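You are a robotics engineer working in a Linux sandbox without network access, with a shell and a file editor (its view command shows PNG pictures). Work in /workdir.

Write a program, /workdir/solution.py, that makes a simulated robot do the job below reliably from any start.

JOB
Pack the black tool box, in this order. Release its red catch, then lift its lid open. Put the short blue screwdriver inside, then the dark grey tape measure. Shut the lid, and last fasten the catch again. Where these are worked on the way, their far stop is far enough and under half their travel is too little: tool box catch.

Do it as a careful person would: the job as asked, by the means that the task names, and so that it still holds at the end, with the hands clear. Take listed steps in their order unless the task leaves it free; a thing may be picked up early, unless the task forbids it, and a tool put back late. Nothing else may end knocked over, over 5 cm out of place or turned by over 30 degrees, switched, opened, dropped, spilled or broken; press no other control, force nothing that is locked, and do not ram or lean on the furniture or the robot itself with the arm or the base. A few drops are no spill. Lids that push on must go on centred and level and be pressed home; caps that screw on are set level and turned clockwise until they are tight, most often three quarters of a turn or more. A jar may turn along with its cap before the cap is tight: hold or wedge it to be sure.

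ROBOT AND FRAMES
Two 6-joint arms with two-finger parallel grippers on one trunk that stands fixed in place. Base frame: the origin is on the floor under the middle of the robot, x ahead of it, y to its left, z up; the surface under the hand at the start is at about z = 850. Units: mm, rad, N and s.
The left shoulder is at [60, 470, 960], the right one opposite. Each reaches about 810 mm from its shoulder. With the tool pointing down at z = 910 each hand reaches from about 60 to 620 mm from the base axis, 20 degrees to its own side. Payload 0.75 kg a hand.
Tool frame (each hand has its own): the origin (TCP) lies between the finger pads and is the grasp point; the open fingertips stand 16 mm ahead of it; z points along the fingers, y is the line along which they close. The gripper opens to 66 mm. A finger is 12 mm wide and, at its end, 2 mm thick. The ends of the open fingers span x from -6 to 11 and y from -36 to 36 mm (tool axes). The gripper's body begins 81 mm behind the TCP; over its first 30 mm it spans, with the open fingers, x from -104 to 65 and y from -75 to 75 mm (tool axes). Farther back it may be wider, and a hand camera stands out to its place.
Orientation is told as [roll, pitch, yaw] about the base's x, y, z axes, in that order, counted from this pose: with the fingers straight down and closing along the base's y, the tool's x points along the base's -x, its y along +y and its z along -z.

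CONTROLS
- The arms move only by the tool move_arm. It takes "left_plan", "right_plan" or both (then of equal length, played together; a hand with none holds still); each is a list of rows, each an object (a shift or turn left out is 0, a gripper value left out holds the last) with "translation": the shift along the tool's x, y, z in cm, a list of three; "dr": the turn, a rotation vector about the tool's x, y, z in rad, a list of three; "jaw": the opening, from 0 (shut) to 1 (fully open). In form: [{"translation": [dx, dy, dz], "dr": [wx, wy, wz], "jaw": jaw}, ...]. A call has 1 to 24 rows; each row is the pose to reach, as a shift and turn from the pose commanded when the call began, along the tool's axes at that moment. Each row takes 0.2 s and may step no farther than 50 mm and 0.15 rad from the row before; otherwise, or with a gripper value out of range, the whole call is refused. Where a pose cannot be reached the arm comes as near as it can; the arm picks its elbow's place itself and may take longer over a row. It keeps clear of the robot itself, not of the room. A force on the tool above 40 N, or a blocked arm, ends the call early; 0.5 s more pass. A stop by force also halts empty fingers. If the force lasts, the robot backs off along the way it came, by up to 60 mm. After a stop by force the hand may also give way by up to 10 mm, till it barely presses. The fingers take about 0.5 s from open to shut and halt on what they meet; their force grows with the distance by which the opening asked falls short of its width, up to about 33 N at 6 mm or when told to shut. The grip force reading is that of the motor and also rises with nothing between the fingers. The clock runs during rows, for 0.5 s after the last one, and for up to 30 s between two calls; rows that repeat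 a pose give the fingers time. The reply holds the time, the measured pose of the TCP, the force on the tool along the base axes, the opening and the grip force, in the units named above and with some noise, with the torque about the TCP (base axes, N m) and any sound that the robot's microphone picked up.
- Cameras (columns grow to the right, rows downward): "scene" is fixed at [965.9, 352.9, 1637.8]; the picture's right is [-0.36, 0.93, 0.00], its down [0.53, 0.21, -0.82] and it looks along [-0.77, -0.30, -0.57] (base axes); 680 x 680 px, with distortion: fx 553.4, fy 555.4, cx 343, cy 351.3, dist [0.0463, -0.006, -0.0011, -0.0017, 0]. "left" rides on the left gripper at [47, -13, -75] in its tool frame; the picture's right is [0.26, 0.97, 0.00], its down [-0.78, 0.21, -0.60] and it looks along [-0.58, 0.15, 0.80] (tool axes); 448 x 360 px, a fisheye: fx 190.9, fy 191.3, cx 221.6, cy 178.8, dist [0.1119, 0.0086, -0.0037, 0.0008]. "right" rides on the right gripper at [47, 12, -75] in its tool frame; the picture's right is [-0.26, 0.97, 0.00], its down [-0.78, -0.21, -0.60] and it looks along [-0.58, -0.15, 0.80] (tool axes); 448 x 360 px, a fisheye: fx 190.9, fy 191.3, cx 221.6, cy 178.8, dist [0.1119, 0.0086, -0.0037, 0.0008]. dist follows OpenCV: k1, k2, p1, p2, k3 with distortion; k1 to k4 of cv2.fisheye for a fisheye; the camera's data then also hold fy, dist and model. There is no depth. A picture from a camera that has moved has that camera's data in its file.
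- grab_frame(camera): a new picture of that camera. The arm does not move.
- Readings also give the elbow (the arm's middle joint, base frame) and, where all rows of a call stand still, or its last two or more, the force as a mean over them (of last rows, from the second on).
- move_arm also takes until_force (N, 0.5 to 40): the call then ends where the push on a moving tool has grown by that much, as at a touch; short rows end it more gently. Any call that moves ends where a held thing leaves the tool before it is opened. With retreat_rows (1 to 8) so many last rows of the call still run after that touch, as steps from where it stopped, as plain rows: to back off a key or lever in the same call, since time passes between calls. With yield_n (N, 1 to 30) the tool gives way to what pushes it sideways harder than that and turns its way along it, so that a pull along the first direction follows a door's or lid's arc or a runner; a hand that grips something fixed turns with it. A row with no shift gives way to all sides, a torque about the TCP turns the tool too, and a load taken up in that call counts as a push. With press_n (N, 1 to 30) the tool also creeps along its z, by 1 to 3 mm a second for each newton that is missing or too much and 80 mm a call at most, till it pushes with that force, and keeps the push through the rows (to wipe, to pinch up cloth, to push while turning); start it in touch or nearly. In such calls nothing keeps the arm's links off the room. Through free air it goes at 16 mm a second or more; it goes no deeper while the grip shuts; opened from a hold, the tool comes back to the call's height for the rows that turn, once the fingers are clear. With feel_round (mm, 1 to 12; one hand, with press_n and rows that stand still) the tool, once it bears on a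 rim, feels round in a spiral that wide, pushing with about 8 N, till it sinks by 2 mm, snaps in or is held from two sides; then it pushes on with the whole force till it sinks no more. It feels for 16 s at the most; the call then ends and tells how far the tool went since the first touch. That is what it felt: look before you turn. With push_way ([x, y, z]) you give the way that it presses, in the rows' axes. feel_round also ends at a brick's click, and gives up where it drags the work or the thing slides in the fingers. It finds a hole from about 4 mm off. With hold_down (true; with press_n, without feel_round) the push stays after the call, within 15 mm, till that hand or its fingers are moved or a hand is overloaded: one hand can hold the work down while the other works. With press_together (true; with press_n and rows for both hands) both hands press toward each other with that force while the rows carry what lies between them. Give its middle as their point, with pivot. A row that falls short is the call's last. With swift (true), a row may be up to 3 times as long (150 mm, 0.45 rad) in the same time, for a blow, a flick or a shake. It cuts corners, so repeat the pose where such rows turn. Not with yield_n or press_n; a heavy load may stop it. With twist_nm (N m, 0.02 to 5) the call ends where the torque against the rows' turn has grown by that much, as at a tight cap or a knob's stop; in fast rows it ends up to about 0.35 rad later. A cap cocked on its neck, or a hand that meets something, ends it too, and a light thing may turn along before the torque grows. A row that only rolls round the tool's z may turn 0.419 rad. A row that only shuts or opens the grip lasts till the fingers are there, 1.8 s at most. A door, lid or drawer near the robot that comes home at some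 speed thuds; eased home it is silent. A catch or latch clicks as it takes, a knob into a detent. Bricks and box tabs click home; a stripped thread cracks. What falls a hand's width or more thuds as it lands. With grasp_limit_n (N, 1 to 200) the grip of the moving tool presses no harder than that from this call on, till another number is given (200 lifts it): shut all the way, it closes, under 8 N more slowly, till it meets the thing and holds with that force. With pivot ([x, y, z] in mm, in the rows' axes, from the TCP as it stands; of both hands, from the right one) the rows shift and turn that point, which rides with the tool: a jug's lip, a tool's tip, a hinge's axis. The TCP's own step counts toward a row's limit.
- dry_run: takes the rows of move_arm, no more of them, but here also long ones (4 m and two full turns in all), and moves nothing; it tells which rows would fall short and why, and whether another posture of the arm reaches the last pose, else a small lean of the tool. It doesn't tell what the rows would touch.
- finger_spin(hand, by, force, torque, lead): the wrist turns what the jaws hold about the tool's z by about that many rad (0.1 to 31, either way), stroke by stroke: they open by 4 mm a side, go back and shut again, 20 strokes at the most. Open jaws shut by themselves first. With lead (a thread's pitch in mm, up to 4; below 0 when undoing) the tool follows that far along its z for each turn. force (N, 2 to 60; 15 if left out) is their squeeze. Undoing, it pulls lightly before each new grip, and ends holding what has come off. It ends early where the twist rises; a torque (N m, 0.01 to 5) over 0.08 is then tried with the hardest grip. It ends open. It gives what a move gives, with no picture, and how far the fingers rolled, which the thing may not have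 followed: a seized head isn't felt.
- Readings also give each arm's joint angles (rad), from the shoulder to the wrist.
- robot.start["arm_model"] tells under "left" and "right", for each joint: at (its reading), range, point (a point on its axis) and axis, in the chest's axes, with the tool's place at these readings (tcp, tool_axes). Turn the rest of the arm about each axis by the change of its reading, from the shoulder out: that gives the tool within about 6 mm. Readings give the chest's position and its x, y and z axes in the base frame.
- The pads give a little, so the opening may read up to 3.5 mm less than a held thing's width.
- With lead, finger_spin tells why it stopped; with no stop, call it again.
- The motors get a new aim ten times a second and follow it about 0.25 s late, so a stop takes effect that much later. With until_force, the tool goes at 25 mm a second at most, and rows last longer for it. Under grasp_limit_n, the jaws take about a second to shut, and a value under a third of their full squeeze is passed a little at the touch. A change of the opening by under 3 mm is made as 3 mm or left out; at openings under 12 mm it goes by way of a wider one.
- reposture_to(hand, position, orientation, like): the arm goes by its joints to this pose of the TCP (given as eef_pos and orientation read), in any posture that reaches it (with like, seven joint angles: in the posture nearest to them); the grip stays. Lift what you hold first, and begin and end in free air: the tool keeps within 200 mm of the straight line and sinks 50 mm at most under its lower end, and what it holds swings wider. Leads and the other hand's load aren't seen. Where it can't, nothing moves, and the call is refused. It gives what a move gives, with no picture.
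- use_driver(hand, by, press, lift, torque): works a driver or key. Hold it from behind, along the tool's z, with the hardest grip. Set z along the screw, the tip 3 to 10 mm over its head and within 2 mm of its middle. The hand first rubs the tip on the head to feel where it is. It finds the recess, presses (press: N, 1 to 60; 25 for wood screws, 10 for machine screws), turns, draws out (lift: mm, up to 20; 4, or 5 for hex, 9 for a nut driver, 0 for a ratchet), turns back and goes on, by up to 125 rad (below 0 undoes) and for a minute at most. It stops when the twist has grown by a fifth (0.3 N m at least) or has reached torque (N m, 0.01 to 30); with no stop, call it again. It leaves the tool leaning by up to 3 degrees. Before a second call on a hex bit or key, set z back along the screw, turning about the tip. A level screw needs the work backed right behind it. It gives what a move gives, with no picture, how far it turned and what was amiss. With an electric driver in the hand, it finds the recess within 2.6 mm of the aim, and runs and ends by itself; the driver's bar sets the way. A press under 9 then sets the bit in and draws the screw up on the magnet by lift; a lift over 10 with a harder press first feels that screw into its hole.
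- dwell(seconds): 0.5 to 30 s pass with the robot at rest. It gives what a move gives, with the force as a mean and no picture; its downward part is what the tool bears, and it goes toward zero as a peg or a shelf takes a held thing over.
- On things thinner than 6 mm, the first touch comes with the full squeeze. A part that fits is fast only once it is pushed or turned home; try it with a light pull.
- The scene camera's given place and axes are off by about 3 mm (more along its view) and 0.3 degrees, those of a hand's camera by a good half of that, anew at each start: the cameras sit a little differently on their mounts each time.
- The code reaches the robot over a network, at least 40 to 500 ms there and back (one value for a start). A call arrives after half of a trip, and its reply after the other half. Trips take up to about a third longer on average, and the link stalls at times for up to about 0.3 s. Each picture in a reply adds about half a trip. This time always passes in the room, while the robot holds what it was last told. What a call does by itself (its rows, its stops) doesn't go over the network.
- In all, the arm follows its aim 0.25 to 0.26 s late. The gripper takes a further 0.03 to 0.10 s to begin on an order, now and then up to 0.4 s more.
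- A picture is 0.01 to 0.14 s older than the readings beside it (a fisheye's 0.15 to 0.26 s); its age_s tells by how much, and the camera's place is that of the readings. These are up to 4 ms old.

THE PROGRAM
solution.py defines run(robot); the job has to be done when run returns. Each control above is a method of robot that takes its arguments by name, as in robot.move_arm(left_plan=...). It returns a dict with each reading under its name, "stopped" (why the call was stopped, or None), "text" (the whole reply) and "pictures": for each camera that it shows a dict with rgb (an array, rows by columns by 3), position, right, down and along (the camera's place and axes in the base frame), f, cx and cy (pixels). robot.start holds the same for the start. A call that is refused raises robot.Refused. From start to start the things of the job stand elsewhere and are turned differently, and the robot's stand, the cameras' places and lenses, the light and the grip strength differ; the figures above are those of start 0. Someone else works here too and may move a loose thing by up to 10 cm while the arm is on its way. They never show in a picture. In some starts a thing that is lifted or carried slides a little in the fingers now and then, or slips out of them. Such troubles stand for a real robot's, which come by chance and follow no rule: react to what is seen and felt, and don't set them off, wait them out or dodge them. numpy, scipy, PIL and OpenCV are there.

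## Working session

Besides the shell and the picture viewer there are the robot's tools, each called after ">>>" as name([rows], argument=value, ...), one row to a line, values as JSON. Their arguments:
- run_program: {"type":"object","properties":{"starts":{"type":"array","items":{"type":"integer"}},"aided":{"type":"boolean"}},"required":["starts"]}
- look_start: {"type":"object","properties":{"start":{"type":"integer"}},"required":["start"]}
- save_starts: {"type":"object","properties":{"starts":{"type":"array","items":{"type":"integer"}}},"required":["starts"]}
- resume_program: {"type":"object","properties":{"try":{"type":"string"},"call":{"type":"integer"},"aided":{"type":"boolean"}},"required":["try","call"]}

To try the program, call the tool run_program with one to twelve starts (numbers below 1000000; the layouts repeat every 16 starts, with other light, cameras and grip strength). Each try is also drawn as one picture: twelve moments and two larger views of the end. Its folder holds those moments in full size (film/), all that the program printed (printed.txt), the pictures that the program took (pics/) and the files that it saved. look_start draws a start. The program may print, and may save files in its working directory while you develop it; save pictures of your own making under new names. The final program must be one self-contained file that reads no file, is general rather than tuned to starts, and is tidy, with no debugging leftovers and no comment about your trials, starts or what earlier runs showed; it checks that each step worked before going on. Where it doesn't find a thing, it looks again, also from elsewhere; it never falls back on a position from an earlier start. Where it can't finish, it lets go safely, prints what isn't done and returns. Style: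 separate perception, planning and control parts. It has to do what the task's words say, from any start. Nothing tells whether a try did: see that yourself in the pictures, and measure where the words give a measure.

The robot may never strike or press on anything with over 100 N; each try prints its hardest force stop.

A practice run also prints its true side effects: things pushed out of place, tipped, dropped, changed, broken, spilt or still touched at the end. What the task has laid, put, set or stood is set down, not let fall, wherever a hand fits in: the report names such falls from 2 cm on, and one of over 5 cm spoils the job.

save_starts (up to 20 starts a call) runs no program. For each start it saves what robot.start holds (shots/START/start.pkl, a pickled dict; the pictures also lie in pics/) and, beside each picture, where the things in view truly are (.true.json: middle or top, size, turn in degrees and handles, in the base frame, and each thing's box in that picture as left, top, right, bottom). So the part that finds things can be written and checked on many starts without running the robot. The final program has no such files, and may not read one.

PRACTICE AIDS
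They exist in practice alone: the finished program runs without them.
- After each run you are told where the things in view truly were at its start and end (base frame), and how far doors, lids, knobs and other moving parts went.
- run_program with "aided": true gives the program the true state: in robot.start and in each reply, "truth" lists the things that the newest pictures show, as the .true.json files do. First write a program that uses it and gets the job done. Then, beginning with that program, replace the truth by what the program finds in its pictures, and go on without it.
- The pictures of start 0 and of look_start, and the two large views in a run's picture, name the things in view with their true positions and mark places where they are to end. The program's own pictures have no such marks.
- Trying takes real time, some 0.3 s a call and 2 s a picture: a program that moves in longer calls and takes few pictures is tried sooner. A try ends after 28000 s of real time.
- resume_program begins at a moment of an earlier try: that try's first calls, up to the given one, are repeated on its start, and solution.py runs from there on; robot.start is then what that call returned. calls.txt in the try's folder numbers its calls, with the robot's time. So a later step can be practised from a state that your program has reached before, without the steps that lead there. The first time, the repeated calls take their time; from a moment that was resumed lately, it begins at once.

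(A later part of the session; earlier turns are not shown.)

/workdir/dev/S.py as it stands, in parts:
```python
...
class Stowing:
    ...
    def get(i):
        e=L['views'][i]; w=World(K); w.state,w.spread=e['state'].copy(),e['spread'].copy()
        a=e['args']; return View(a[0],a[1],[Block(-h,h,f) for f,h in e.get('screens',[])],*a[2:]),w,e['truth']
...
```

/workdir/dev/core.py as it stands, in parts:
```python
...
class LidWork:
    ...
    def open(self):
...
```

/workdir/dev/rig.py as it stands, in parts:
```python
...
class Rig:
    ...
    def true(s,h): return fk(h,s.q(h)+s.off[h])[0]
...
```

```bash
cd /workdir/dev; cat p2b_world.py p3a_planning.py
```

```text
# ======================================================================================
# Perception: where the box is, and where the hands truly are
# ======================================================================================

BODY, LID, CATCH = range(3)
GRAZING = np.tan(rad(11))
Marks = namedtuple("Marks", "point along outward part")


def block_edges(block, eye, part, outline_only=False):
    """Points on the edges of a block that face the eye; outward is set on its outline.
    A face seen at a grazing angle mirrors what lies beyond it, so its far edge doesn't show."""
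    marks, axes = [], block.frame[:3, :3].T
    for a in range(3):
        b, c = (a + 1) % 3, (a + 2) % 3
        for first, second in [(s * axes[b], t * axes[c]) for s in (1, -1) for t in (1, -1)]:
            middle = block.frame[:3, 3] + first * block.half[b] + second * block.half[c]
            less, more = sorted((eye - middle) @ normal for normal in (first, second))
            if (less < 0 < more) if outline_only else (more > -GRAZING * less):
                steps = np.arange(-block.half[a] + 2, block.half[a] - 1, 2.0)
                marks += [(middle + axes[a] * s, axes[a], (first + second) * (less < 0), part) for s in steps]
    return marks


def rod_edges(start, end, radius, eye, part):
    along = unit(np.subtract(end, start))
    side = unit(np.cross(along, eye - start))
    return [(start + along * s + side * radius * k, along, 0 * side, part)
            for k in (1, -1) for s in np.arange(0, np.linalg.norm(np.subtract(end, start)), 2.0)]


def part_frames(lid, catch):
    return np.stack([np.eye(4), lid_turn(lid), catch_turn(catch)])


def box_marks(eye, lid, catch, with_tab=True):
    """The box's edges that can be seen from the eye, each in the frame of its own part."""
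    frames = part_frames(lid, catch)
    lid_eye, catch_eye = (place(inverse(frames[part]), eye) for part in (LID, CATCH))
    if lid < rad(2):
        solids = [box_block(0, BOX_TOP)]
        marks = block_edges(solids[0], eye, BODY)
    else:
        solids = [box_block(0, BOX_RIM), box_block(BOX_RIM, BOX_TOP, frames[LID])]
        marks = block_edges(solids[0], eye, BODY) + block_edges(box_block(BOX_RIM, BOX_TOP), lid_eye, LID)
    end, bend = HANDLE_HALF_LENGTH, 14
    marks += rod_edges(np.array([0, bend - end, HANDLE_Z]), [0, end - bend, HANDLE_Z], HANDLE_RADIUS, lid_eye, LID)
    for y in (end, -end):
        marks += rod_edges(np.array([0, y, BOX_TOP + 3]), [0, y, HANDLE_Z - bend], HANDLE_RADIUS, lid_eye, LID)
    if with_tab:
        marks += block_edges(Block(TAB_LOW, TAB_HIGH), catch_eye, CATCH, outline_only=True)
    marks = Marks(*map(np.array, zip(*marks)))
    points = carried(frames, marks.part, marks.point)
    return pick(marks, ~np.any([solid.hides(eye, points) for solid in solids], 0))


def pick(marks, which):
    return Marks(*(field[which] for field in marks))


def carried(frames, part, points):
    return np.einsum("nij,nj->ni", frames[part, :3, :3], points) + frames[part, :3, 3]


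def edge_candidates(view, pixels, normal, darker_inside, red, reach, count=8):
    """For each mark, the strongest picture edges across it: their offsets and weights."""
    offsets = np.arange(-reach, reach + 0.25, 0.5)
    probe = pixels[:, None] + offsets[:, None] * normal[:, None]
    gx, gy = (sample(g, probe) for g in view.slopes("grey"))
    if red.any():
        gx[red], gy[red] = (-sample(g, probe[red]) for g in view.slopes("red"))
    signed = gx * normal[:, :1] + gy * normal[:, 1:]
    across, along = np.abs(signed), np.abs(gx * normal[:, 1:] - gy * normal[:, :1])
    before, after = np.roll(across, 1, 1), np.roll(across, -1, 1)
    peak = (across > before) & (across >= after) & (across > 0.012)
    peak[:, [0, -1]] = False
    weight = peak * across / (across + 0.03) * np.clip(1 - (2 * along / (across + 1e-6)) ** 2, 0, 1)
    weight *= np.where(darker_inside[:, None] & (signed < 0), np.where(red, 0, 0.6)[:, None], 1)
    exact = offsets + 0.25 * (after - before) / np.maximum(2 * across - after - before, 1e-9)
    best = np.argsort(-weight, 1)[:, :count]
    return np.take_along_axis(exact, best, 1), np.take_along_axis(weight, best, 1)


def best_alignment(slope, offset, weight, worth, prior, reach, tries, spread):
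    """The step, in units of the prior's deviation, that lays most marks on picture edges.

    slope gives each mark's motion in pixels per unit step. Many random steps are scored,
    and the best are refined under a tolerance that narrows.
    """
    grid, rows = np.arange(-reach, reach + 0.25, 0.5), np.arange(len(slope))
    rng, size = np.random.default_rng(0), slope.shape[1]
    steps = np.vstack([np.zeros((1, size)), rng.normal(size=(tries, size)) * spread])

    def cells(steps):
        return np.clip(np.round((steps @ slope.T + reach) * 2).astype(int), 0, len(grid) - 1)

    for tolerance, keep in ((5, 200), (3, 100), (2, 40), (1.2, 10), (1, 1)) if tries else ((1.2, 1),):
        tolerance = min(tolerance, reach / 4 + 0.3)
        pull = weight[:, :, None] * np.exp(-0.5 * ((offset[:, :, None] - grid) / tolerance) ** 2)
        target, pull = np.take_along_axis(offset, pull.argmax(1), 1), pull.max(1)
        pull[:, [0, -1]] = 0
        score = pull[rows, cells(steps)] @ worth - 0.5 * ((steps + prior) ** 2).sum(1)
        steps = steps[np.argsort(-score)[:keep]]
        for _ in range(4):
            at = cells(steps)
            w = pull[rows, at] * worth / tolerance ** 2
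            information = (slope.T * w[:, None, :]) @ slope + np.eye(size)
            steps = np.linalg.solve(information, ((w * target[rows, at]) @ slope - prior)[..., None])[..., 0]
    return steps[0], information[0], pull[rows, cells(steps)][0]


Fit = namedtuple("Fit", "state spread share score surprise")


class World:
    """A Kalman estimate of the box's pose, its lid and catch angles, the offsets between each
    arm's joint readings and its true joint angles, and the error of each camera's mount."""

    BOX, LID_ANGLE, CATCH_ANGLE = slice(0, 4), 4, 5
    OFFSETS = {"left": slice(6, 12), "right": slice(12, 18)}
    MOUNTS = {"left": slice(18, 24), "right": slice(24, 30), "scene": slice(30, 36)}

    def __init__(self, kinematics):
        self.kinematics = kinematics
        self.state, self.spread = np.zeros(36), np.zeros((36, 36))
        self.assume(self.BOX, [0, 0, BENCH_Z, 0], [1, 1, 1, 1])
        self.assume(self.LID_ANGLE, 0, 1e-4)
        self.assume(self.CATCH_ANGLE, 0, rad(1))
        self.assume(self.MOUNTS["scene"], 0, [4, 4, 6] + [rad(0.35)] * 3)
        for hand in HANDS:
            self.assume(self.MOUNTS[hand], 0, [1, 1, 1.5] + [rad(0.2)] * 3)
            self.spread[self.OFFSETS[hand], self.OFFSETS[hand]] = self._offset_prior(kinematics[hand])

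    @staticmethod
    def _offset_prior(kinematics):
        """Joint offsets may turn the hand by degrees, but shift a hanging tool only a little."""
        q = rad([0, 0, 90, 0, 90, 0])
        slope = (kinematics.tool(q + 1e-4 * np.eye(6))[:, :3, 3] - kinematics.tool(q)[:3, 3]).T / 1e-4
        return inverse(np.diag(rad([2, 1.5, 1.5, 5, 3, 3]) ** -2.0) + slope.T @ slope / 8.0 ** 2)

    def assume(self, where, value, deviation):
        """Sets part of the state afresh."""
        index = np.atleast_1d(np.arange(len(self.state))[where])
        self.state[index] = value
        self.spread[index, :] = self.spread[:, index] = 0
        self.spread[index, index] = np.square(deviation)

    def loosen(self, where, deviation):
        index = np.atleast_1d(np.arange(len(self.state))[where])
        self.spread[index, index] += np.square(deviation)

    def box(self, state=None):
        x, y, z, yaw = (self.state if state is None else state)[self.BOX]
        return pose(turn(Z, yaw), [x, y, z])

    @property
    def lid(self):
        return self.state[self.LID_ANGLE]

    @property
    def catch(self):
        return self.state[self.CATCH_ANGLE]

    def offsets(self, hand):
        return self.state[self.OFFSETS[hand]]

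    def camera(self, view, state=None):
        """The true pose of a view's camera."""
        state = self.state if state is None else state
        error = state[self.MOUNTS[view.name]]
        frame = view.frame
        if view.name in HANDS:
            frame = self.kinematics[view.name].tool(view.q + state[self.OFFSETS[view.name]]) @ view.mount
        return frame @ pose(Rotation.from_rotvec(error[3:]).as_matrix(), error[:3])

    def _parts(self, state):
        return self.box(state) @ part_frames(state[self.LID_ANGLE], state[self.CATCH_ANGLE])

    def _pixels(self, view, state, part, points):
        return view.project(carried(inverse(self.camera(view, state)) @ self._parts(state), part, points))

    def _measure(self, view, state, reach, with_tab):
        """The marks in one view, evenly spaced in the picture, and the edges found across them."""
        eye = place(inverse(self.box(state)), self.camera(view, state)[:3, 3])
        marks = box_marks(eye, state[self.LID_ANGLE], state[self.CATCH_ANGLE], with_tab)
        pixels, ahead, outside = (self._pixels(view, state, marks.part, marks.point + step)
                                  for step in (0, marks.along, marks.outward))
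        stride = 2 * np.linalg.norm(ahead - pixels, axis=1)
        keep = np.diff(np.floor(np.cumsum(stride) / 4), prepend=0) > 0
        near = cv2.dilate(view.usable, np.ones((reach, reach), np.uint8)) if reach > 20 else view.usable
        keep &= sample(near, pixels) > 0.99
        points = carried(self._parts(state), marks.part, marks.point)
        for screen in view.screens:
            keep &= ~screen.hides(view.frame[:3, 3], points)
        marks, pixels = pick(marks, keep), pixels[keep]
        normal = unit((ahead[keep] - pixels)[:, ::-1] * [1, -1])
        side = ((outside[keep] - pixels) * normal).sum(1)
        normal[side < 0] *= -1
        return marks, pixels, normal, edge_candidates(view, pixels, normal, side != 0, marks.part == CATCH, reach)

    def fit(self, views, with_tab=True, tries=4000):
        """Aligns the box's model with the edges in the views; None if too little of it shows."""
        used = np.zeros(len(self.state), bool)
        used[:6] = True
        for view in views:
            used[self.MOUNTS[view.name]] = True
            if view.name in HANDS:
                used[self.OFFSETS[view.name]] = True
        root = np.linalg.cholesky(self.spread[np.ix_(used, used)])
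        basis = np.linalg.solve(root, self.spread[used]).T
        total = np.zeros(used.sum())
        for reach, count, spread in ((44, tries, 1.0), (12, tries // 4, 0.25), (5, 0, 0), (4, 0, 0)):
            state, found = self.state + basis @ total, []
            for view in views:
                marks, pixels, normal, (offset, weight) = self._measure(view, state, reach, with_tab)
                slope = [((self._pixels(view, state + 0.01 * b, marks.part, marks.point) - pixels) * normal).sum(1)
                         for b in basis.T]
                found.append((100 * np.transpose(slope), offset, weight, np.where(marks.part == CATCH, 1.5, 0.5)))
            slope, offset, weight, worth = map(np.concatenate, zip(*found))
            if len(slope) < 30:
                return None
            step, information, hit = best_alignment(slope, offset, weight, worth, total, reach, count, spread)
            total = total + step
        spread = self.spread - basis @ (np.eye(len(total)) - inverse(information)) @ basis.T
        return Fit(self.state + basis @ total, spread, np.mean(hit > 0.15), hit @ worth, np.linalg.norm(total))

    def accept(self, fit):
        self.state, self.spread = fit.state.copy(), fit.spread.copy()

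    def agreement(self, view, state, tolerance=3.0, with_tab=False):
        """How many of the model's marks lie near a picture edge, and how many are in view."""
        offset, weight = self._measure(view, state, int(2 * tolerance + 1), with_tab)[3]
        return (weight * np.exp(-0.5 * (offset / tolerance) ** 2)).max(1, initial=0).sum(), len(weight)

    def on_level(self, view, pixels, z):
        """Where the sight lines of pixels meet the level plane at height z."""
        camera = self.camera(view)
        rays = view.rays(pixels) @ camera[:3, :3].T
        return camera[:3, 3] + rays * (z - camera[2, 3]) / np.minimum(rays[..., 2:], -1e-6)

    def find_box(self, view):
        """Searches a view for the box: where it was last seen, and with every red spot tried as the
        catch's tab and the box turned every way about it."""
        labels, count = ndimage.label((ndimage.gaussian_filter(view.channel("red"), 0.7) > 0.5) & (view.usable > 0))
        tab = place(catch_turn(self.catch), (TAB_LOW + TAB_HIGH) / 2)
        guesses = [(np.inf, self.state[self.BOX].copy())]
        for label in range(1, count + 1):
            pixels = np.argwhere(labels == label)[:, ::-1]
            spot = self.on_level(view, pixels.mean(0), BENCH_Z + tab[2])
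            area = len(pixels) * (np.linalg.norm(spot - view.frame[:3, 3]) / view.lens["f"]) ** 2
            r, g, b = view.rgb[labels == label].mean(0)
            if not (40 < area < 1500 and 0 < spot[0] < 750 and abs(spot[1]) < 450 and g - b < 0.4 * (r - g)):
                continue
            for yaw in rad(np.arange(-180, 180, 3.0)):
                state = self.state.copy()
                state[self.BOX] = [*(spot - turn(Z, yaw) @ tab)[:2], BENCH_Z, yaw]
                guesses.append((self.agreement(view, state, 4.0)[0], state[self.BOX]))
        before, fits = Fit(self.state.copy(), self.spread.copy(), 0, 0, 0), []
        for _, guess in sorted(guesses, key=lambda g: -g[0])[:6]:
            self.assume(self.BOX, guess, [10, 10, 1, rad(3)])
            fits.append(self.fit([view], tries=1000))
            self.accept(before)
        return max(filter(None, fits), key=lambda fit: fit.score, default=None)


# ======================================================================================
# Planning: what the arms can reach, and ways between postures
# ======================================================================================

MAST = Block([-250, -45, BENCH_Z], [-150, 55, 1700])
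BENCH = Block([-500, -1500, 0], [1500, 1500, BENCH_Z])
BENCH_THINGS = Block([180, -1500, 0], [1500, 1500, BENCH_Z + 45])
BOX_AREA = Block([150, -380, BENCH_Z], [650, 380, BENCH_Z + 200])
BACK_CORNERS = [Block([690, side * 330, BENCH_Z], [1200, side * 1200, 1500]) for side in (1, -1)]


def hand_blocks(hand, frame=np.eye(4)):
    """The gripper's body in the tool frame: rail, motor, bracket, fisheye and wrist."""
    y = -12 if hand == "left" else 12
    return [Block(low, high, frame) for low, high in (
        ([-35, -76, -107], [30, 76, -80]), ([-60, -22, -142], [20, 22, -107]), ([-112, -24, -146], [-58, 24, -100]),
        ([30, y - 11, -98], [65, y + 11, -74]), ([-42, -42, -215], [42, 42, -142]))]


def surface_points(block, spacing=18):
    grid = np.stack(np.meshgrid(*[np.linspace(-h, h, int(2 * h / spacing) + 2) for h in block.half]), -1).reshape(-1, 3)
    return place(block.frame, grid[np.isclose(np.abs(grid), block.half).any(1)])


BODY_POINTS = {hand: np.vstack([surface_points(block) for block in hand_blocks(hand)]) for hand in HANDS}


# Balls that cover the arm: share of the way from the elbow to the shoulder and to the wrist, side offset, radius.
LINK_BALLS = np.array([(t, 0, 0, 35) for t in (0.3, 0.4, 0.5, 0.6)] + [(0.2, 0, 0, 45), (0, -0.17, 0, 50)]
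                      + [(0, t, side, 21) for t in (-0.08, 0, 0.08, 0.16) for side in (-31, 0, 31)]
                      + [(0, t, 0, 23) for t in np.arange(0.24, 0.67, 0.06)]
                      + [(0, t, 0, 43) for t in (0.75, 0.87)] + [(0, 1, 0, 34)])


def finger_points(gap):
    rings = np.concatenate([finger_outline(gap, side).reshape(-1, 4, 3) for side in (1, -1)], 1)
    return np.concatenate([np.linspace(a, b, 4) for a, b in zip(rings, rings[1:])]).reshape(-1, 3)


def arm_blocks(kinematics, q):
    """An arm at rest, as an obstacle for the other."""
    elbow, wrist, tool = kinematics.links(q)
    blocks = hand_blocks(kinematics.hand, tool) + [Block([-25, -60, -80], [30, 60, 16], tool),
                                                   Block([-75, -75, -110], [75, 75, 30], shift(kinematics.shoulder))]
    for a, b in ((kinematics.shoulder, elbow), (elbow, wrist)):
        frame = pose(aimed(b - a, np.cross(b - a, Z) + 1e-6 * X), a)
        blocks.append(Block([-50, -40, -60], [50, 40, np.linalg.norm(b - a) + 20], frame))
    return blocks


def lid_obstacles(box, lid):
    """The lid and its handle."""
    top, r, end = box @ lid_turn(lid), HANDLE_RADIUS, HANDLE_HALF_LENGTH + HANDLE_RADIUS
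    return [box_block(BOX_RIM, BOX_TOP, top), Block([-r, -end, BOX_TOP], [r, end, HANDLE_Z + r], top)]


def box_obstacles(box, lid):
    return box_walls(box) + [box_block(0, BOX_WALL, box)] + lid_obstacles(box, lid)


def padded_walls(box, inside):
    """The walls for close work, padded on their far side so that nothing seems to pass through them."""
    return box_walls(box, 30) if inside else [box_block(0, BOX_RIM, box)]


def catch_obstacle(box):
    return Block([BOX_HALF_DEPTH, -60, 75], [TAB_HIGH[0], 16, BOX_TOP], box)


Station = namedtuple("Station", "poses cost obstacles")
Stroke = namedtuple("Stroke", "cost hand postures")


class Planner:
    """Tests postures of one arm and finds clear ways between them. Postures are true joint angles."""

    def __init__(self, kinematics, world):
        self.kinematics, self.world, self.hand = kinematics, world, kinematics.hand

    def ease(self, q):
        """The least angle left to a joint's stop, a straight elbow or a straight wrist; below 0 is out of reach."""
        read = q - self.world.offsets(self.hand)
        low = np.maximum(self.kinematics.low + rad(3), rad([-150, -90, 28, -160, 16, -180]))
        high = np.minimum(self.kinematics.high - rad(3), rad([150, 90, 160, 160, 180, 180]))
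        return np.nan_to_num(np.minimum(read - low, high - read).min(-1), nan=-np.pi)

    def clearance(self, q, obstacles, gap=FULL_GAP, load=(), margins=0.0):
        """The room left round the arm in each posture, beyond a margin for each obstacle and posture.
        load holds points of a carried thing, in the tool frame."""
        elbow, wrist, tool = self.kinematics.links(np.atleast_2d(q))
        own = np.vstack([BODY_POINTS[self.hand], np.reshape(load, (-1, 3)), finger_points(gap)])
        across = unit(np.cross(Z, wrist - self.kinematics.shoulder))
        upper, fore, sideways, radius = LINK_BALLS.T[:, :, None]
        balls = (elbow[:, None] + upper * (self.kinematics.shoulder - elbow)[:, None]
                 + fore * (wrist - elbow)[:, None] + sideways * across[:, None])
        points = own @ np.swapaxes(tool[:, :3, :3], 1, 2) + tool[:, None, :3, 3]
        middles, reach = points.mean(1), np.linalg.norm(own - own.mean(0), axis=1).max()
        pairs = list(zip(obstacles, np.broadcast_to(margins, (len(obstacles), len(points)))))
        room = np.min([(block.distance(balls) - radius.T).min(1) - margin for block, margin in pairs], 0)
        for block, margin in sorted(pairs, key=lambda pair: pair[0].distance(middles[0])):
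            near = (block.distance(middles) - reach - margin < room) & (room > -20)
            if near.any():
                room[near] = np.minimum(room[near], block.distance(points[near]).min(1) - margin[near])
        return room

    def strain(self, q, obstacles, gap=FULL_GAP, load=(), room=14.0):
        """A cost for each posture that grows near the arm's limits, as the elbow straightens, and near obstacles."""
        ease = self.ease(q)
        cost = 3 * np.maximum(1 - ease / rad(20), 0) ** 2 + (np.maximum(rad(85) - q[:, 2], 0) / rad(30)) ** 2
        reached = ease > 0
        if reached.any():
            tight = np.maximum(1 - self.clearance(q[reached], obstacles, gap, load) / room, 0)
            cost[reached] += np.where(tight < 0.8, 8 * tight ** 2, np.inf)
        return np.where(reached, cost, np.inf)

    def stroke(self, stations, gap=FULL_GAP, load=(), room=14.0, near=None, stiffness=1.0):
        """Picks one tool pose at each station so that the whole is cheap and smooth,
        beginning near a posture if one is given."""
        chains, totals = np.reshape([] if near is None else near, (1, -1 if near is not None else 0, 6)), np.zeros(1)
        for station in stations:
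            q = self.kinematics.posture(station.poses)
            cost = station.cost + self.strain(q, station.obstacles, gap, load, room)
            q, cost = q[np.isfinite(cost)], cost[np.isfinite(cost)]
            if len(q) == 0:
                return Stroke(np.inf, self.hand, None)
            steps = np.zeros((1, len(q)))
            if chains.shape[1]:
                weight = stiffness if station is stations[0] else 1
                steps = weight * (((q - chains[:, -1, None]) / rad(12)) ** 2).sum(-1)
            best = (totals[:, None] + steps).argmin(0)
            totals = totals[best] + steps[best, np.arange(len(q))] + cost
            chains = np.concatenate([chains[best], q[:, None]], 1)
        return Stroke(totals.min() / len(stations), self.hand, chains[totals.argmin(), -len(stations):])

    def way(self, start, goal, obstacles, gap=FULL_GAP, load=()):
        """Postures from start to goal with good room between the arm and each obstacle, or as much as the two
        ends have. With a load, a plain way counts for more than a wide berth."""
        ends = np.array([self.clearance([start, goal], [block], gap, load) for block in obstacles])[:, None]
        tips = self.kinematics.tool([start, goal])[:, :3, 3]
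        plain, search = self._plain, self._search
        roomy = [(plain, 30, 3), (plain, 22, 3) if len(load) else (search, 30, 3)]
        for find, room, slack in roomy + [(plain, 15, 5), (search, 15, 6), (search, 8, 8)]:
            def clear(a, b):
                q = np.linspace(a, b, int(np.abs((b - a) * [600, 600, 400, 250, 250, 150]).max() / 15) + 2)
                from_ends = np.linalg.norm(self.kinematics.tool(q)[:, None, :3, 3] - tips, axis=2)
                margins = np.minimum(room, (ends - slack + 0.15 * np.maximum(from_ends - 30, 0)).min(2))
                return all((self.clearance(q[k::4], obstacles, gap, load, margins[:, k::4]) >= 0).all()
                           for k in range(min(4, len(q))))

            route = find(start, goal, clear)
            if route:
                return route[1:]
        raise Trouble(f"no clear way for the {self.hand} arm")

    def _plain(self, start, goal, clear):
        """The straight way, or one with a single corner that is no higher than it has to be."""
        if clear(start, goal):
            return [start, goal]
        low, high = sorted((start, goal), key=lambda q: self.kinematics.tool(q)[2, 3])
        tools = self.kinematics.tool(np.linspace(high, low, 6))
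        tools[:, 2, 3] = tools[0, 2, 3]
        shifts = [shift(x, 0, up) for up in (0, 20, 70) for x in (0, -50, 50, -100)]
        corners = self.kinematics.posture(np.concatenate([aside @ tools[1:] for aside in shifts]))
        for via in corners[self.ease(corners) > 0]:
            if clear(start, via) and clear(via, goal):
                return [start, via, goal]
        return None

    def _search(self, start, goal, clear):
        """Grows a tree of clear moves from either end until the two can be joined."""
        rng, trees = np.random.default_rng(0), ([[start]], [[goal]])
        for attempt in range(400):
            mine, theirs = trees[attempt % 2], trees[1 - attempt % 2]
            branch = mine[rng.integers(len(mine))]
            step = rng.normal(size=6) * rad([18, 14, 16, 18, 18, 18]) + rad([0, -8, -6, 0, 4, 0])
            via = branch[-1] + rng.uniform(0.3, 1) * (step + rng.uniform(0, 0.4) * (theirs[0][0] - branch[-1]))
            if self.ease(via) > 0 and clear(via, branch[-1]):
                mine.append(branch + [via])
                for twig in sorted(theirs, key=lambda b: np.abs(b[-1] - via).sum())[:2]:
                    if clear(via, twig[-1]):
                        route = mine[-1] + twig[::-1]
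                        return self._tightened(route[::-1] if attempt % 2 else route, clear)
        return None

    @staticmethod
    def _tightened(route, clear):
        """Drops the corners of a way that aren't needed and draws the others in."""
        for _ in range(4):
            for k in range(len(route) - 2, 0, -1):
                before, after = route[k - 1], route[k + 1]
                nearer = 0.7 * route[k] + 0.15 * (before + after)
                if clear(before, after):
                    del route[k]
                elif clear(before, nearer) and clear(nearer, after):
                    route[k] = nearer
        return route
```

```bash
cd /workdir/dev; cat p3b_strokes.py p4_control.py p5_rig.py
```

```text
# ======================================================================================
# Planning: strokes on the catch and the lid
# ======================================================================================

CATCH_GAP, HANDLE_GAP, FORK_GAP = 44.0, 40.0, 56.0
HANDOVER, LID_SAG = rad(25), 10.0
SIGHTING_POSES = [([0, 260, 290], [0, 0, -60]), ([-110, 60, 260], [0, 0, -30]), ([-130, 30, 230], [-30, -20, 0]),
                  ([-60, 290, 260], [-20, 0, -70]), ([60, 320, 220], [-30, 0, -100])]
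HIGH_HOVER, LOW_HOVER, ROOMY_Y = 120.0, 55.0, 100.0
RELEASE_PLAY, SLIDE, DRAG_PRESS = 14.0, 15.0, 13.0
HAND_CAMERA = shift(47, 0, -75)


def choices(*ranges):
    """Every combination of the values, as one flat array for each range."""
    return [grid.ravel() for grid in np.meshgrid(*ranges, indexing="ij")]


def catch_stations(box, start, end, obstacles):
    """One finger's inner face sweeps the tab from one angle to another and a little beyond.

    The hand slants toward the side that the tab swings to, and leans away from the box.
    """
    slant, lean, flip = choices(rad(np.arange(20, 61, 5)), rad(np.arange(-4, 57, 4)), [0, np.pi])
    axes = turn(X, slant) @ turn(Y, lean + np.pi) @ turn(Z, flip)
    cost = ((slant - rad(42)) / rad(20)) ** 2 + ((lean - rad(25)) / rad(30)) ** 2
    way = np.sign(end - start)
    to_tip = axes[:, :, 2] * FINGER_TIP + turn(X, slant) @ Y * way * CATCH_GAP / 2

    def station(angle, off, back=0.0):
        skew = np.clip(way * (slant - angle), 0, 1)
        z = 119 - 7 * np.minimum(skew / rad(20), 1)
        y = (TAB_HIGH if way > 0 else TAB_LOW)[1] + way * (off + np.minimum((TAB_HIGH[2] - z) * np.tan(skew), 18))
        tip = place(catch_turn(angle), np.stack([np.full_like(y, 125), y, z], 1))
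        return Station(box @ pose(axes, tip - to_tip - back * axes[:, :, 2]), cost, obstacles)

    return ([station(start, 10, 35), station(start, 10)] + [station(angle, 0) for angle in np.linspace(start, end, 6)]
            + [station(end, -5), station(end, 8), station(end, 8, 35)])


def end_of(box, hand):
    """The sign of the box's y at the end that is nearer to a hand."""
    return np.sign(box[1, 1]) * side_of(hand)


def lid_stations(box, grips, cost, angles, fixtures, back):
    """The hand comes up to the lid, goes round with it, and draws back."""
    def station(angle, back=0.0):
        obstacles = fixtures + box_obstacles(box, angle)[:-1]
        return Station(box @ lid_turn(angle) @ grips @ shift(0, 0, -back), cost, obstacles)

    steps = np.linspace(*angles, int(abs(angles[1] - angles[0]) / rad(11)) + 2)
    return [station(steps[0], back)] + [station(angle) for angle in steps] + [station(steps[-1], back)]


def handle_stations(box, hand, angles, fixtures):
    """The fingers pinch the handle's bar, which may roll between them as the lid swings."""
    end = end_of(box, hand)
    roll, lean, flip = choices(rad(np.arange(-50, 31, 10)), rad(np.arange(0, 51, 10)), [np.pi / 2, -np.pi / 2])
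    grips = pose(turn(-Y, roll) @ turn(-X, end * lean + np.pi) @ turn(Z, flip), [0, end * 20, HANDLE_Z])
    cost = ((roll + rad(15)) / rad(40)) ** 2 + (lean / rad(70)) ** 2
    return lid_stations(box, grips, cost, angles, fixtures, 50)


def handle_angle(tool):
    """The lid's angle when its handle is in the tool. The height tells it even if the box has slid."""
    back, up = -LID_HINGE[0], HANDLE_Z - LID_HINGE[2]
    height = tool[2, 3] - BENCH_Z - LID_HINGE[2]
    return max(np.arcsin(min(height / np.hypot(back, up), 1)) - np.arctan2(up, back), 0)


def fork_stations(box, hand, angles, fixtures):
    """The open fingers lie over and under the lid's edge near a front corner, and it rests on one of them."""
    end = end_of(box, hand)
    swivel, tilt, flip = choices(rad(np.arange(-30, 91, 10)), rad([-14, -7, 0, 7, 14]), [np.pi / 2, -np.pi / 2])
    axes = turn(Z, -end * swivel) @ turn(X, end * np.pi / 2 + tilt) @ turn(Z, flip + np.pi / 2)
    grips = pose(axes, [55, end * 155, (BOX_RIM + BOX_TOP) / 2]) @ shift(0, 0, -33)
    cost = (tilt / rad(12)) ** 2 + (swivel / rad(90)) ** 2
    return lid_stations(box, grips, cost, angles, fixtures, 65)


def blindness(poses, spot, radius, obstacles):
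    """For each tool pose, the share of a ring round a spot that is hidden from the hand's camera."""
    eyes, points = (poses @ HAND_CAMERA)[:, None, :3, 3], spot + radius * ring(8) @ [X, Y]
    return np.any([block.hides(eyes, points) for block in obstacles], 0).mean(1)


def pointing_down(point, tilts):
    """Tool poses at a point, leaning every way by each tilt and turned every way, and the tilt of each."""
    bearing, tilt, yaw = choices(rad(np.arange(0, 360, 45)), rad(tilts), rad(np.arange(0, 360, 30)))
    return pose(turn(Z, bearing) @ turn(Y, tilt) @ turn(Z, yaw - bearing) @ DOWN, point), tilt


def look_station(point, distance, obstacles):
    """The hand points at a spot from above, from where it sees most round it."""
    poses, tilt = pointing_down(point, [0, 12, 25])
    poses = poses @ shift(0, 0, -distance)
    return Station(poses, (tilt / rad(20)) ** 2 + 8 * blindness(poses, point + 15 * Z, 80, obstacles), obstacles)


def swing_radius(shape, grip):
    """How far a held thing reaches from the line between the pads, round which it can swing."""
    return np.linalg.norm(place(inverse(grip.hold), shape_points(shape))[:, ::2], axis=1).max()


def swing_depth(shape, grip):
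    """How much lower than it was taken a held thing can come to hang."""
    return max(swing_radius(shape, grip) - grip.hold[2, 3], 0) + SLIDE


def carry_height(shape, grip):
    return BOX_RIM + 15 + swing_depth(shape, grip)


def roomier(box, point):
    """A place clear of the box's walls, on the same side of them as a point."""
    x, y, z = place(inverse(box), point)
    if in_box(box, point):
        return place(box, [0, np.clip(y, -ROOMY_Y, ROOMY_Y), z])
    return place(box, [x, np.sign(y) * max(abs(y), 2 * BOX_HALF_LENGTH - ROOMY_Y), z])


def pick_stations(box, sighting, grip, obstacles):
    """Along the fingers to a grip, best with the thing in sight, and then up, best to above the rim
    and a little away from the walls and the lid."""
    frame, spot = sighting.frame, sighting.frame[:3, 3]
    entry, grasp = frame @ grip.entry, frame @ grip.pick
    high, low = (entry @ shift(0, 0, -back) for back in (HIGH_HOVER, LOW_HOVER))
    lifted, raised = (shift(0, 0, up) @ grasp for up in (70, carry_height(sighting.shape, grip)))
    aside = shift(np.clip(roomier(box, spot) - spot, -50, 50))
    return [Station(np.array([high, shift(0, 0, HIGH_HOVER - LOW_HOVER) @ low]), np.array([0, 10]), obstacles),
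            Station(low[None], 15 * blindness(low[None], spot + 25 * Z, 10, obstacles), obstacles),
            *(Station(T[None], 0, obstacles) for T in (entry, grasp, lifted)),
            Station(np.array([aside @ raised, raised, lifted]), np.array([0, 6, 25]), obstacles)]


def drag_stations(start, end, obstacles):
    """The tips of the shut fingers come down on a point, go to another, and rise."""
    poses, tilt = pointing_down(start, [0, 15, 28, 40])
    poses, way = poses @ shift(0, 0, -FINGER_TIP), end - start
    steps = [LOW_HOVER * Z, 0 * Z, way / 2, way, way + LOW_HOVER * Z]
    return [Station(shift(step) @ poses, (tilt / rad(25)) ** 2, obstacles) for step in steps]


def stow_stations(box, hand, shape, grip, obstacles):
    """Down into the open box, best in the hand's own half, till the thing it holds meets the floor."""
    yaw, x, y = choices(rad(np.arange(0, 360, 15)), [-30, -10, 10, 30, 50], [-70, 0, 60, 90, 120, 150])
    spots = box @ pose(turn(Z, yaw), np.stack([x, end_of(box, hand) * y, 0 * x], 1)) @ grip.hold
    cost = ((y - ROOMY_Y) / 70) ** 2
    heights = (carry_height(shape, grip), BOX_RIM - 15, BOX_WALL + 2)
    return [Station(shift(0, 0, z) @ spots, cost, obstacles) for z in heights]


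def bounding_block(shape, frame):
    points = shape_points(shape)
    return Block(points.min(0), points.max(0), frame)


def load_points(shape, grip):
    """A held thing's surface in the tool frame."""
    return surface_points(bounding_block(shape, inverse(grip.hold)), 25)


def swung_points(shape, grip):
    """The same, with the places where its far end may be if it swings down."""
    arc = turn(Y, rad(np.arange(-60, 61, 15))) @ Z
    return np.vstack([load_points(shape, grip), arc * swing_radius(shape, grip)])


# ======================================================================================
# Control
# ======================================================================================

class Arm:
    """Moves one arm along true postures, making up for its joint offsets, sag and friction."""

    ROWS, ROW_MM, ROW_RAD = 24, 46.0, 0.138

    def __init__(self, link, kinematics, world):
        self.link, self.kinematics, self.world, self.hand = link, kinematics, world, kinematics.hand
        self.heading = np.zeros(6)
        self.anchor()

    def anchor(self):
        """Reckons the commanded pose afresh from the readings; the arm has to hang free."""
        self.command = self.kinematics.tool(self.read_q + self._lead(self.read_q))

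    @property
    def read_q(self):
        return self.kinematics.read(self.link.reply)

    @property
    def q(self):
        return self.read_q + self.world.offsets(self.hand)

    @property
    def tool(self):
        return self.kinematics.tool(self.q)

    @property
    def gap(self):
        return self.link.reply[self.hand + "_finger_gap"]

    def view(self, screens, load=()):
        picture = self.link.picture(self.hand)
        return View(self.hand, picture, screens, self.kinematics.tool(self.read_q), self.read_q, self.gap, load)

    def blocks(self):
        return arm_blocks(self.kinematics, self.q)

    def _lead(self, q):
        """How far the command has to lead the joints at this posture, going the way they head."""
        wrist = self.kinematics.links(q)[1] - self.kinematics.shoulder
        lever = np.hypot(wrist[0], wrist[1]) / 500
        sag = np.array([0, 0.35 - 1.75 * lever, -0.25, 0, -0.25, 0])
        friction = np.array([0.15, 0.15 + 0.85 * lever, 0.35, 0.15, 0.2, 0.15])
        return rad(sag + friction * self.heading)

    def _head(self, step):
        self.heading = np.clip(self.heading + step / rad(0.3), -1, 1)

    def _paced(self, postures, speed):
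        """The way through the postures, one posture a row, easing in and out."""
        q = np.vstack([np.linspace(a, b, 12)[:-1] for a, b in zip(postures, postures[1:])] + [postures[-1]])
        tools = self.kinematics.tool(q)
        mm = np.linalg.norm(np.diff(tools[:, :3, 3], axis=0), axis=1)
        angle = np.linalg.norm(rotvec(np.swapaxes(tools[:-1, :3, :3], 1, 2) @ tools[1:, :3, :3]), axis=1)
        done = np.r_[0, np.cumsum(np.max([mm, 300 * angle, 200 * np.abs(np.diff(q, axis=0)).max(1)], 0) + 1e-9)]
        pace = np.ones(int(done[-1] / speed) + 2)
        pace[[0, -1]] = 0.5
        at = np.cumsum(pace) / pace.sum() * done[-1]
        return np.transpose([np.interp(at, done, column) for column in q.T])

    def _aims(self, route):
        """The commands that take the tool through a row of postures."""
        before, aims = self.read_q, []
        for q in route - self.world.offsets(self.hand):
            self._head(q - before)
            aims.append(self.kinematics.tool(q + self._lead(q)))
            before = q
        return aims + aims[-1:]

    def follow(self, postures, speed=36.0, gap=None, rise=0.0):
        """Goes through the postures at speed mm a row, aiming rise mm higher for a load. Joint friction can pass
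        for a force, so it goes on after such a stop as long as it gains way. False if it doesn't get through."""
        route = self._paced(np.vstack([self.q, *postures]), speed)
        for attempt in range(3):
            if self._play(shift(0, 0, rise) @ self._aims(route), gap):
                return True
            done = np.abs(route - self.q).sum(1).argmin()
            if "force" not in (self.link.reply["stopped"] or "") or (attempt and done < 2):
                break
            route = route[done:]
        return False

    def nudge(self, up, rows=3):
        """Raises the command by some mm, or lowers it."""
        self._play([shift(0, 0, up * share) @ self.command for share in (*np.linspace(0, 1, rows + 1)[1:], 1)])

    def step(self, by):
        """Shifts the tool a little from where it is, through free air."""
        goal = self.kinematics.posture(shift(by) @ self.tool)
        if not np.isnan(goal).any():
            self.follow([goal], 5)
            self.settle(goal, within=3)

    def distance_to(self, goal):
        return apart(self.tool, self.kinematics.tool(goal))[0]

    def settle(self, goal, within=2.0, tries=4):
        """Trims the command until the arm rests in the posture; gives the distance left at the tool."""
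        target = self.kinematics.tool(goal)
        for _ in range(tries):
            distance, angle = apart(self.tool, target)
            if distance < within and angle < rad(1.5):
                break
            step, before = np.clip(goal - self.q, -0.04, 0.04), self._lead(self.read_q)
            self._head(np.where(np.abs(step) > rad(0.15), 2 * step, 0))
            q = self.kinematics.posture(self.command) + step + 0.8 * (self._lead(self.read_q) - before)
            if np.isnan(q).any() or not self._play([self.kinematics.tool(q)] * 2):
                break
        return self.distance_to(goal)

    def push_home(self, goal):
        """Trims toward a posture that lies just beyond a stop, for as long as the hand still gains way."""
        left = self.distance_to(goal)
        for _ in range(3):
            before, left = left, self.settle(goal, tries=1)
            if before - left < 2:
                break

    def set_gap(self, gap):
        self._play([self.command] * 4, gap)

    def _play(self, aims, gap=None):
        """Sends the commands as rows. False if the arm stopped or fell short."""
        poses = [self.command]
        for aim in aims:
            distance, angle = apart(poses[-1], aim)
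            poses += line(poses[-1], aim, 25) if distance > self.ROW_MM or angle > self.ROW_RAD else [aim]
        for part in np.array_split(poses[1:], -(-(len(poses) - 1) // self.ROWS)):
            jaw = {} if gap is None else {"jaw": float(np.clip(gap / FULL_GAP, 0, 1))}
            rows = [{"translation": (step[:3, 3] / 10).tolist(), "dr": rotvec(step[:3, :3]).tolist(), **jaw}
                    for step in inverse(self.command) @ part]
            reply = self.link.call("move_arm", **{self.hand + "_plan": rows})
            self.command = part[-1]
            if reply["stopped"]:
                self.heading, self.command = np.zeros(6), self.kinematics.tool(self.read_q)
                return False
            if "out of reach" in reply["text"]:
                self.anchor()
                return False
        return True


class Link:
    """The line to the robot; keeps the newest readings."""

    def __init__(self, robot):
        self.robot, self.reply = robot, robot.start

    def call(self, name, **arguments):
        try:
            self.reply = getattr(self.robot, name)(**arguments)
        except self.robot.Refused as refusal:
            raise Trouble(f"the robot refused a move: {refusal}") from None
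        return self.reply

    def picture(self, camera):
        return self.robot.grab_frame(camera=camera)["pictures"][camera]


class Rig:
    """Both arms and the cameras, with what is known of the scene."""

    def __init__(self, robot):
        self.link = Link(robot)
        kinematics = {hand: Kinematics(hand, robot.start) for hand in HANDS}
        self.world = World(kinematics)
        self.arms = {hand: Arm(self.link, kinematics[hand], self.world) for hand in HANDS}
        self.planners = {hand: Planner(kinematics[hand], self.world) for hand in HANDS}
        self.box_found = False

    def fixtures(self, hand):
        """What a hand has to keep clear of, the bench and the box aside."""
        return [MAST, *BACK_CORNERS, *self.arms[other(hand)].blocks()]

    def obstacles(self, hand, low=False):
        """What a hand has to keep clear of on its way; low lets it go among the things on the bench."""
        box = self.world.box()
        of_box = box_obstacles(box, self.world.lid) + [catch_obstacle(box)] if self.box_found else [BOX_AREA]
        return self.fixtures(hand) + of_box + [BENCH] + [BENCH_THINGS] * (not low)

    def travel(self, hand, goal, gap=None, load=(), low=False):
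        """Takes an arm to a posture by a clear way, gently if it carries something."""
        arm = self.arms[hand]
        way = self.planners[hand].way(arm.q, goal, self.obstacles(hand, low), max(arm.gap, gap or 0), load)
        if not arm.follow(way, 15 if len(load) else 36, gap):
            raise Trouble(f"the {hand} arm was stopped on its way")
        arm.anchor()

    def park(self, hand, swing=0.0):
        """Holds a hand high at its own side."""
        arm = self.arms[hand]
        goal = rad([side_of(hand) * swing, -17, 83, 0, 114, 0])
        if np.abs(goal - arm.q).max() > rad(6):
            self.travel(hand, goal)

    def withdraw(self, hand):
        """Draws a hand back along its fingers, as far as the arm allows."""
        arm = self.arms[hand]
        postures = arm.kinematics.posture(np.array([arm.tool @ shift(0, 0, -back) for back in range(10, 71, 10)]))
        postures = postures[np.cumprod(self.planners[hand].ease(postures) > -rad(2)) > 0]
        if len(postures):
            arm.follow(postures, 12)

    def stand_clear(self):
        """Frees both hands from whatever they are at and parks them, as far as that can be done."""
        for hand, arm in self.arms.items():
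            try:
                if self.planners[hand].clearance(arm.q, self.obstacles(hand))[0] < 15:
                    arm.set_gap(max(arm.gap, HANDLE_GAP))
                    self.withdraw(hand)
                self.park(hand)
            except Trouble as trouble:
                print(f"While standing clear: {trouble}.")

    def scene_view(self):
        screens = [block for arm in self.arms.values() for block in arm.blocks()]
        return View("scene", self.link.picture("scene"), screens)

    def hand_view(self, hand, load=()):
        return self.arms[hand].view(self.arms[other(hand)].blocks(), load)

    def align(self, view, with_tab=True, must_show=True):
        """Refines the box's place by a view, and the offsets of the arm that carries the camera.
        False if the box isn't as expected."""
        if view.name in HANDS:
            self.world.loosen(World.OFFSETS[view.name], rad(0.25))
        for most_surprise in (4, 6):
            fit = self.world.fit([view], with_tab)
            if fit is None and not must_show:
                return True
            if fit and fit.share > 0.64 and fit.surprise < most_surprise:
                self.world.accept(fit)
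                return True
            self.box_nudged(10)
        return False

    def look_down(self, hand, point, distance):
        """A hand's view of a spot on the bench; None if the arm can't get there."""
        station = look_station([*point[:2], BENCH_Z], distance, self.obstacles(hand))
        stroke = self.planners[hand].stroke([station], room=40, near=self.arms[hand].q, stiffness=0.03)
        if stroke.postures is None:
            return None
        self.travel(hand, stroke.postures[0], gap=FULL_GAP)
        return self.hand_view(hand)

    def overviews(self):
        """Views in which to search for the box, each from another place or with the arms elsewhere."""
        for swing in (0, 50):
            for hand in HANDS:
                self.park(hand, swing)
            yield self.scene_view()
        for hand in HANDS:
            for x in (230, 480):
                view = self.look_down(hand, [x, 0], 330)
                if view:
                    yield view
            self.park(hand)

    def find_box(self, lids):
        """Finds the box afresh, with its lid at one of the given angles, and has each hand sight it."""
        world = self.world
        if self.box_found:
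            world.loosen(World.CATCH_ANGLE, rad(10))
        for view in self.overviews():
            fits = []
            for lid in lids:
                world.assume(World.LID_ANGLE, lid, 1e-4)
                fits.append(world.find_box(view))
            fit = max(filter(None, fits), key=lambda fit: fit.score, default=None)
            if fit and fit.share > 0.6 and fit.score > 35:
                world.accept(fit)
                self.box_found = True
                if all(self._sight_box(hand) for hand in HANDS):
                    return
        raise Trouble("the tool box can't be found")

    def _sight_box(self, hand):
        """Looks at the box in several postures, which shows how far the arm's readings are off."""
        self.park(other(hand))
        box, side, good = self.world.box(), side_of(hand), 0
        frame = box @ pose(turn(Z, 0 if box[0, 0] > 0 else np.pi))
        for (x, y, z), (roll, pitch, yaw) in SIGHTING_POSES:
            axes = Rotation.from_euler("xyz", [side * roll, pitch, side * yaw], degrees=True).as_matrix() @ DOWN
            q = self.arms[hand].kinematics.posture(frame @ pose(axes, [x, side * y, z]))
            if good < 3 and np.isfinite(self.planners[hand].strain(q[None], self.obstacles(hand), room=100)[0]):
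                self.travel(hand, q, gap=FULL_GAP)
                good += self.align(self.hand_view(hand))
        self.park(hand)
        return good > 0

    def take_up(self, hand, stations, gap):
        """Begins a stroke: goes to its first station, sights the box from there, and enters the second.

        stations is called for the stations as the newest estimate has them. Gives the postures from the second on.
        """
        arm, near = self.arms[hand], None
        for looks in range(4):
            stroke = self.planners[hand].stroke(stations(), gap, near=near)
            if stroke.postures is None:
                raise Trouble(f"the {hand} arm can't reach its work")
            if looks and arm.distance_to(stroke.postures[0]) < 25:
                if arm.follow(stroke.postures[:2], 12) and arm.settle(stroke.postures[1]) < 6:
                    return stroke.postures[1:]
                break
            near = stroke.postures[0]
            self.travel(hand, near, gap)
            if not self.align(self.hand_view(hand)):
                raise Trouble("the box doesn't look as expected")
        raise Trouble(f"the {hand} hand didn't get to its place")

    def box_nudged(self, by=2.5):
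        """The box may have slid by some mm."""
        self.world.loosen(World.BOX, [by, by, 0, by / BOX_HALF_LENGTH])
```

```bash
cd /workdir/dev; cat ed.py; cat build.sh; cat ver.py; ls ../shots | head -50; python - <<'E'
import json,glob,numpy as np
for f in sorted(glob.glob('/workdir/shots/*/pics/*scene.true.json'))[:20]:
    d=json.load(open(f))
    items = d if isinstance(d,list) else d.get('things',d)
    out=[]
    for t in items:
        n=t.get('name','')
        if 'screwdriver' in n or 'tape' in n:
            p=t.get('middle') or t.get('top')
            out.append((n,np.round(p).tolist(), round(min(np.hypot(p[0]-60,p[1]-s*470) for s in (1,-1)))))
    print(f.split('/')[3],out)
E
```

```text
def sub(f,a,b,n=1):
    s=open(f).read(); assert s.count(a)>=1,(f,a); assert n==0 or s.count(a)==n,(f,a,s.count(a)); open(f,'w').write(s.replace(a,b))
#!/bin/bash
cd /workdir/dev
cat p[0-9]*.py > core.py
cat core.py devutil.py > S.py
if [ -n "$1" ]; then cat S.py "$@" | grep -v '^from S import' > ../solution.py; fi
import sys,glob,json,cv2,numpy as np,itertools,os
# per run: hand views after each set-down, and the last film frame
tiles=[]
for d in sorted(sum([glob.glob('/workdir/runs/'+p) for p in sys.argv[1:]],[])):
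    ps=sorted(glob.glob(d+'/pics/*.png'))[3:]
    groups=[list(g) for k,g in itertools.groupby(ps,lambda p:p.split('_')[-1])]
    big=[g for g in groups if len(g)>=4 and int(os.path.basename(g[-1])[:3])>55]
    def over(g):
        # last picture that looks steeply down
        c=[p for p in g if json.load(open(p[:-3]+'json'))['along'][2]<-0.3]
        return c[-1] if c else g[-1]
    ims=[cv2.imread(over(g)) for g in big[:2]]
    while len(ims)<2: ims.append(np.zeros((360,448,3),np.uint8))
    ims=[cv2.resize((255*(i/255.)**.55).astype(np.uint8),(224,180),interpolation=cv2.INTER_AREA) for i in ims]
    f=cv2.imread(sorted(glob.glob(d+'/film/*'))[-1]); h,w=f.shape[:2]
    f=cv2.resize(f[int(.35*h):int(.9*h),int(.05*w):int(.95*w)],(294,180),interpolation=cv2.INTER_AREA)
    t=np.hstack(ims+[f]); cv2.putText(t,d.split('start')[-1],(2,14),0,.5,(0,255,255),1); tiles.append(t)
while len(tiles)%2: tiles.append(0*tiles[0])
cv2.imwrite('/workdir/tmp/a.png',np.vstack([np.hstack(tiles[i:i+2]) for i in range(0,len(tiles),2)]))
0
1
10
11
12
13
14
15
2
3
4
5
6
7
8
9AttributeError: 'NoneType' object has no attribute 'rint'

The above exception was the direct cause of the following exception:

Traceback (most recent call last):
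  File "<stdin>", line 10, in <module>
TypeError: loop of ufunc does not support argument 0 of type NoneType which has no callable rint method
```

```bash
cd /workdir/dev; cat /workdir/shots/0/pics/*scene.true.json | head -c 2500
```

```text
{"time_s": 0.0, "things": [{"name": "tool box catch", "centre": [455.0, -68.0, 961.0], "handles": [[470.0, -72.0, 969.0]], "moves": "turns", "axis": [0.96, 0.26, 0.0], "pivot": [442.0, -63.0, 939.0], "now": 0.0, "shut_open": [0.0, 70.0], "box": [203, 456, 231, 490]}, {"name": "tool box lid", "centre": [346.0, -89.0, 996.0], "handles": [[346.0, -89.0, 1034.0]], "moves": "turns", "axis": [0.26, -0.96, 0.0], "pivot": [246.0, -116.0, 969.0], "now": -0.0, "shut_open": [0.0, 105.0], "box": [100, 372, 354, 477]}, {"name": "stubby screwdriver", "centre": [274.0, 339.0, 866.0], "size": [95.0, 36.0, 33.0], "yaw": 138.0, "tilt": 0, "foot_top_z": [850.0, 883.0], "handles": [[293.0, 321.0, 866.0]], "box": [452, 497, 499, 522]}, {"name": "tool box", "centre": [342.0, -90.0, 912.0], "size": [208.0, 400.0, 124.0], "yaw": -165.0, "tilt": 0, "foot_top_z": [850.0, 974.0], "box": [104, 399, 354, 526]}, {"name": "tape measure", "centre": [317.0, -409.0, 883.0], "size": [72.0, 32.0, 67.0], "yaw": -82.0, "tilt": 1, "foot_top_z": [850.0, 917.0], "box": [94, 393, 129, 427]}, {"name": "press ram", "centre": [720.0, 500.0, 1074.0], "moves": "slides", "axis": [0.0, 0.0, -1.0], "now": -0.0, "shut_open": [0.0, 42.0], "box": [636, 698, 662, 705]}, {"name": "press lever", "centre": [741.0, 440.0, 1227.0], "handles": [[729.0, 440.0, 1345.0]], "moves": "turns", "axis": [0.0, -1.0, 0.0], "pivot": [755.0, 440.0, 1085.0], "now": -0.0, "shut_open": [0.0, 95.0], "box": [562, 503, 686, 706]}]}
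```

```bash
cd /workdir/dev; python - <<'E'
import json,glob,numpy as np
for f in sorted(glob.glob('/workdir/shots/*/pics/*scene.true.json'))[:20]:
    d=json.load(open(f))
    out=[]
    for t in d['things']:
        n=t.get('name','')
        if n in('stubby screwdriver','tape measure'):
            p=t['centre']
            out.append((n[:5],p, round(min(np.hypot(p[0]-60,p[1]-s*470) for s in (1,-1)))))
    print(f.split('/')[3],out)
E
```

```text
0 [('stubb', [274.0, 339.0, 866.0], 251), ('tape ', [317.0, -409.0, 883.0], 264)]
1 [('stubb', [260.0, 259.0, 866.0], 291), ('tape ', [320.0, -331.0, 883.0], 295)]
10 [('stubb', [326.0, 305.0, 866.0], 313), ('tape ', [396.0, -291.0, 883.0], 381)]
11 [('stubb', [459.0, 262.0, 866.0], 450), ('tape ', [536.0, -304.0, 883.0], 504)]
12 [('stubb', [313.0, 283.0, 866.0], 315), ('tape ', [407.0, -347.0, 883.0], 368)]
13 [('stubb', [310.0, 271.0, 866.0], 320), ('tape ', [268.0, -367.0, 883.0], 232)]
14 [('stubb', [394.0, 294.0, 866.0], 378), ('tape ', [446.0, -339.0, 883.0], 408)]
15 [('stubb', [401.0, 398.0, 866.0], 349), ('tape ', [312.0, -293.0, 883.0], 308)]
2 [('stubb', [461.0, 382.0, 866.0], 411), ('tape ', [328.0, -389.0, 883.0], 280)]
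3 [('stubb', [368.0, 417.0, 866.0], 313), ('tape ', [406.0, -397.0, 883.0], 354)]
4 [('stubb', [363.0, 256.0, 866.0], 371), ('tape ', [330.0, -351.0, 883.0], 295)]
5 [('stubb', [348.0, 251.0, 866.0], 362), ('tape ', [324.0, -483.0, 883.0], 264)]
6 [('stubb', [428.0, 357.0, 866.0], 385), ('tape ', [458.0, -289.0, 883.0], 437)]
7 [('stubb', [332.0, 176.0, 866.0], 401), ('tape ', [437.0, -412.0, 883.0], 381)]
8 [('stubb', [394.0, 333.0, 866.0], 361), ('tape ', [280.0, -238.0, 883.0], 320)]
9 [('stubb', [454.0, 289.0, 866.0], 434), ('tape ', [435.0, -296.0, 883.0], 413)]
```

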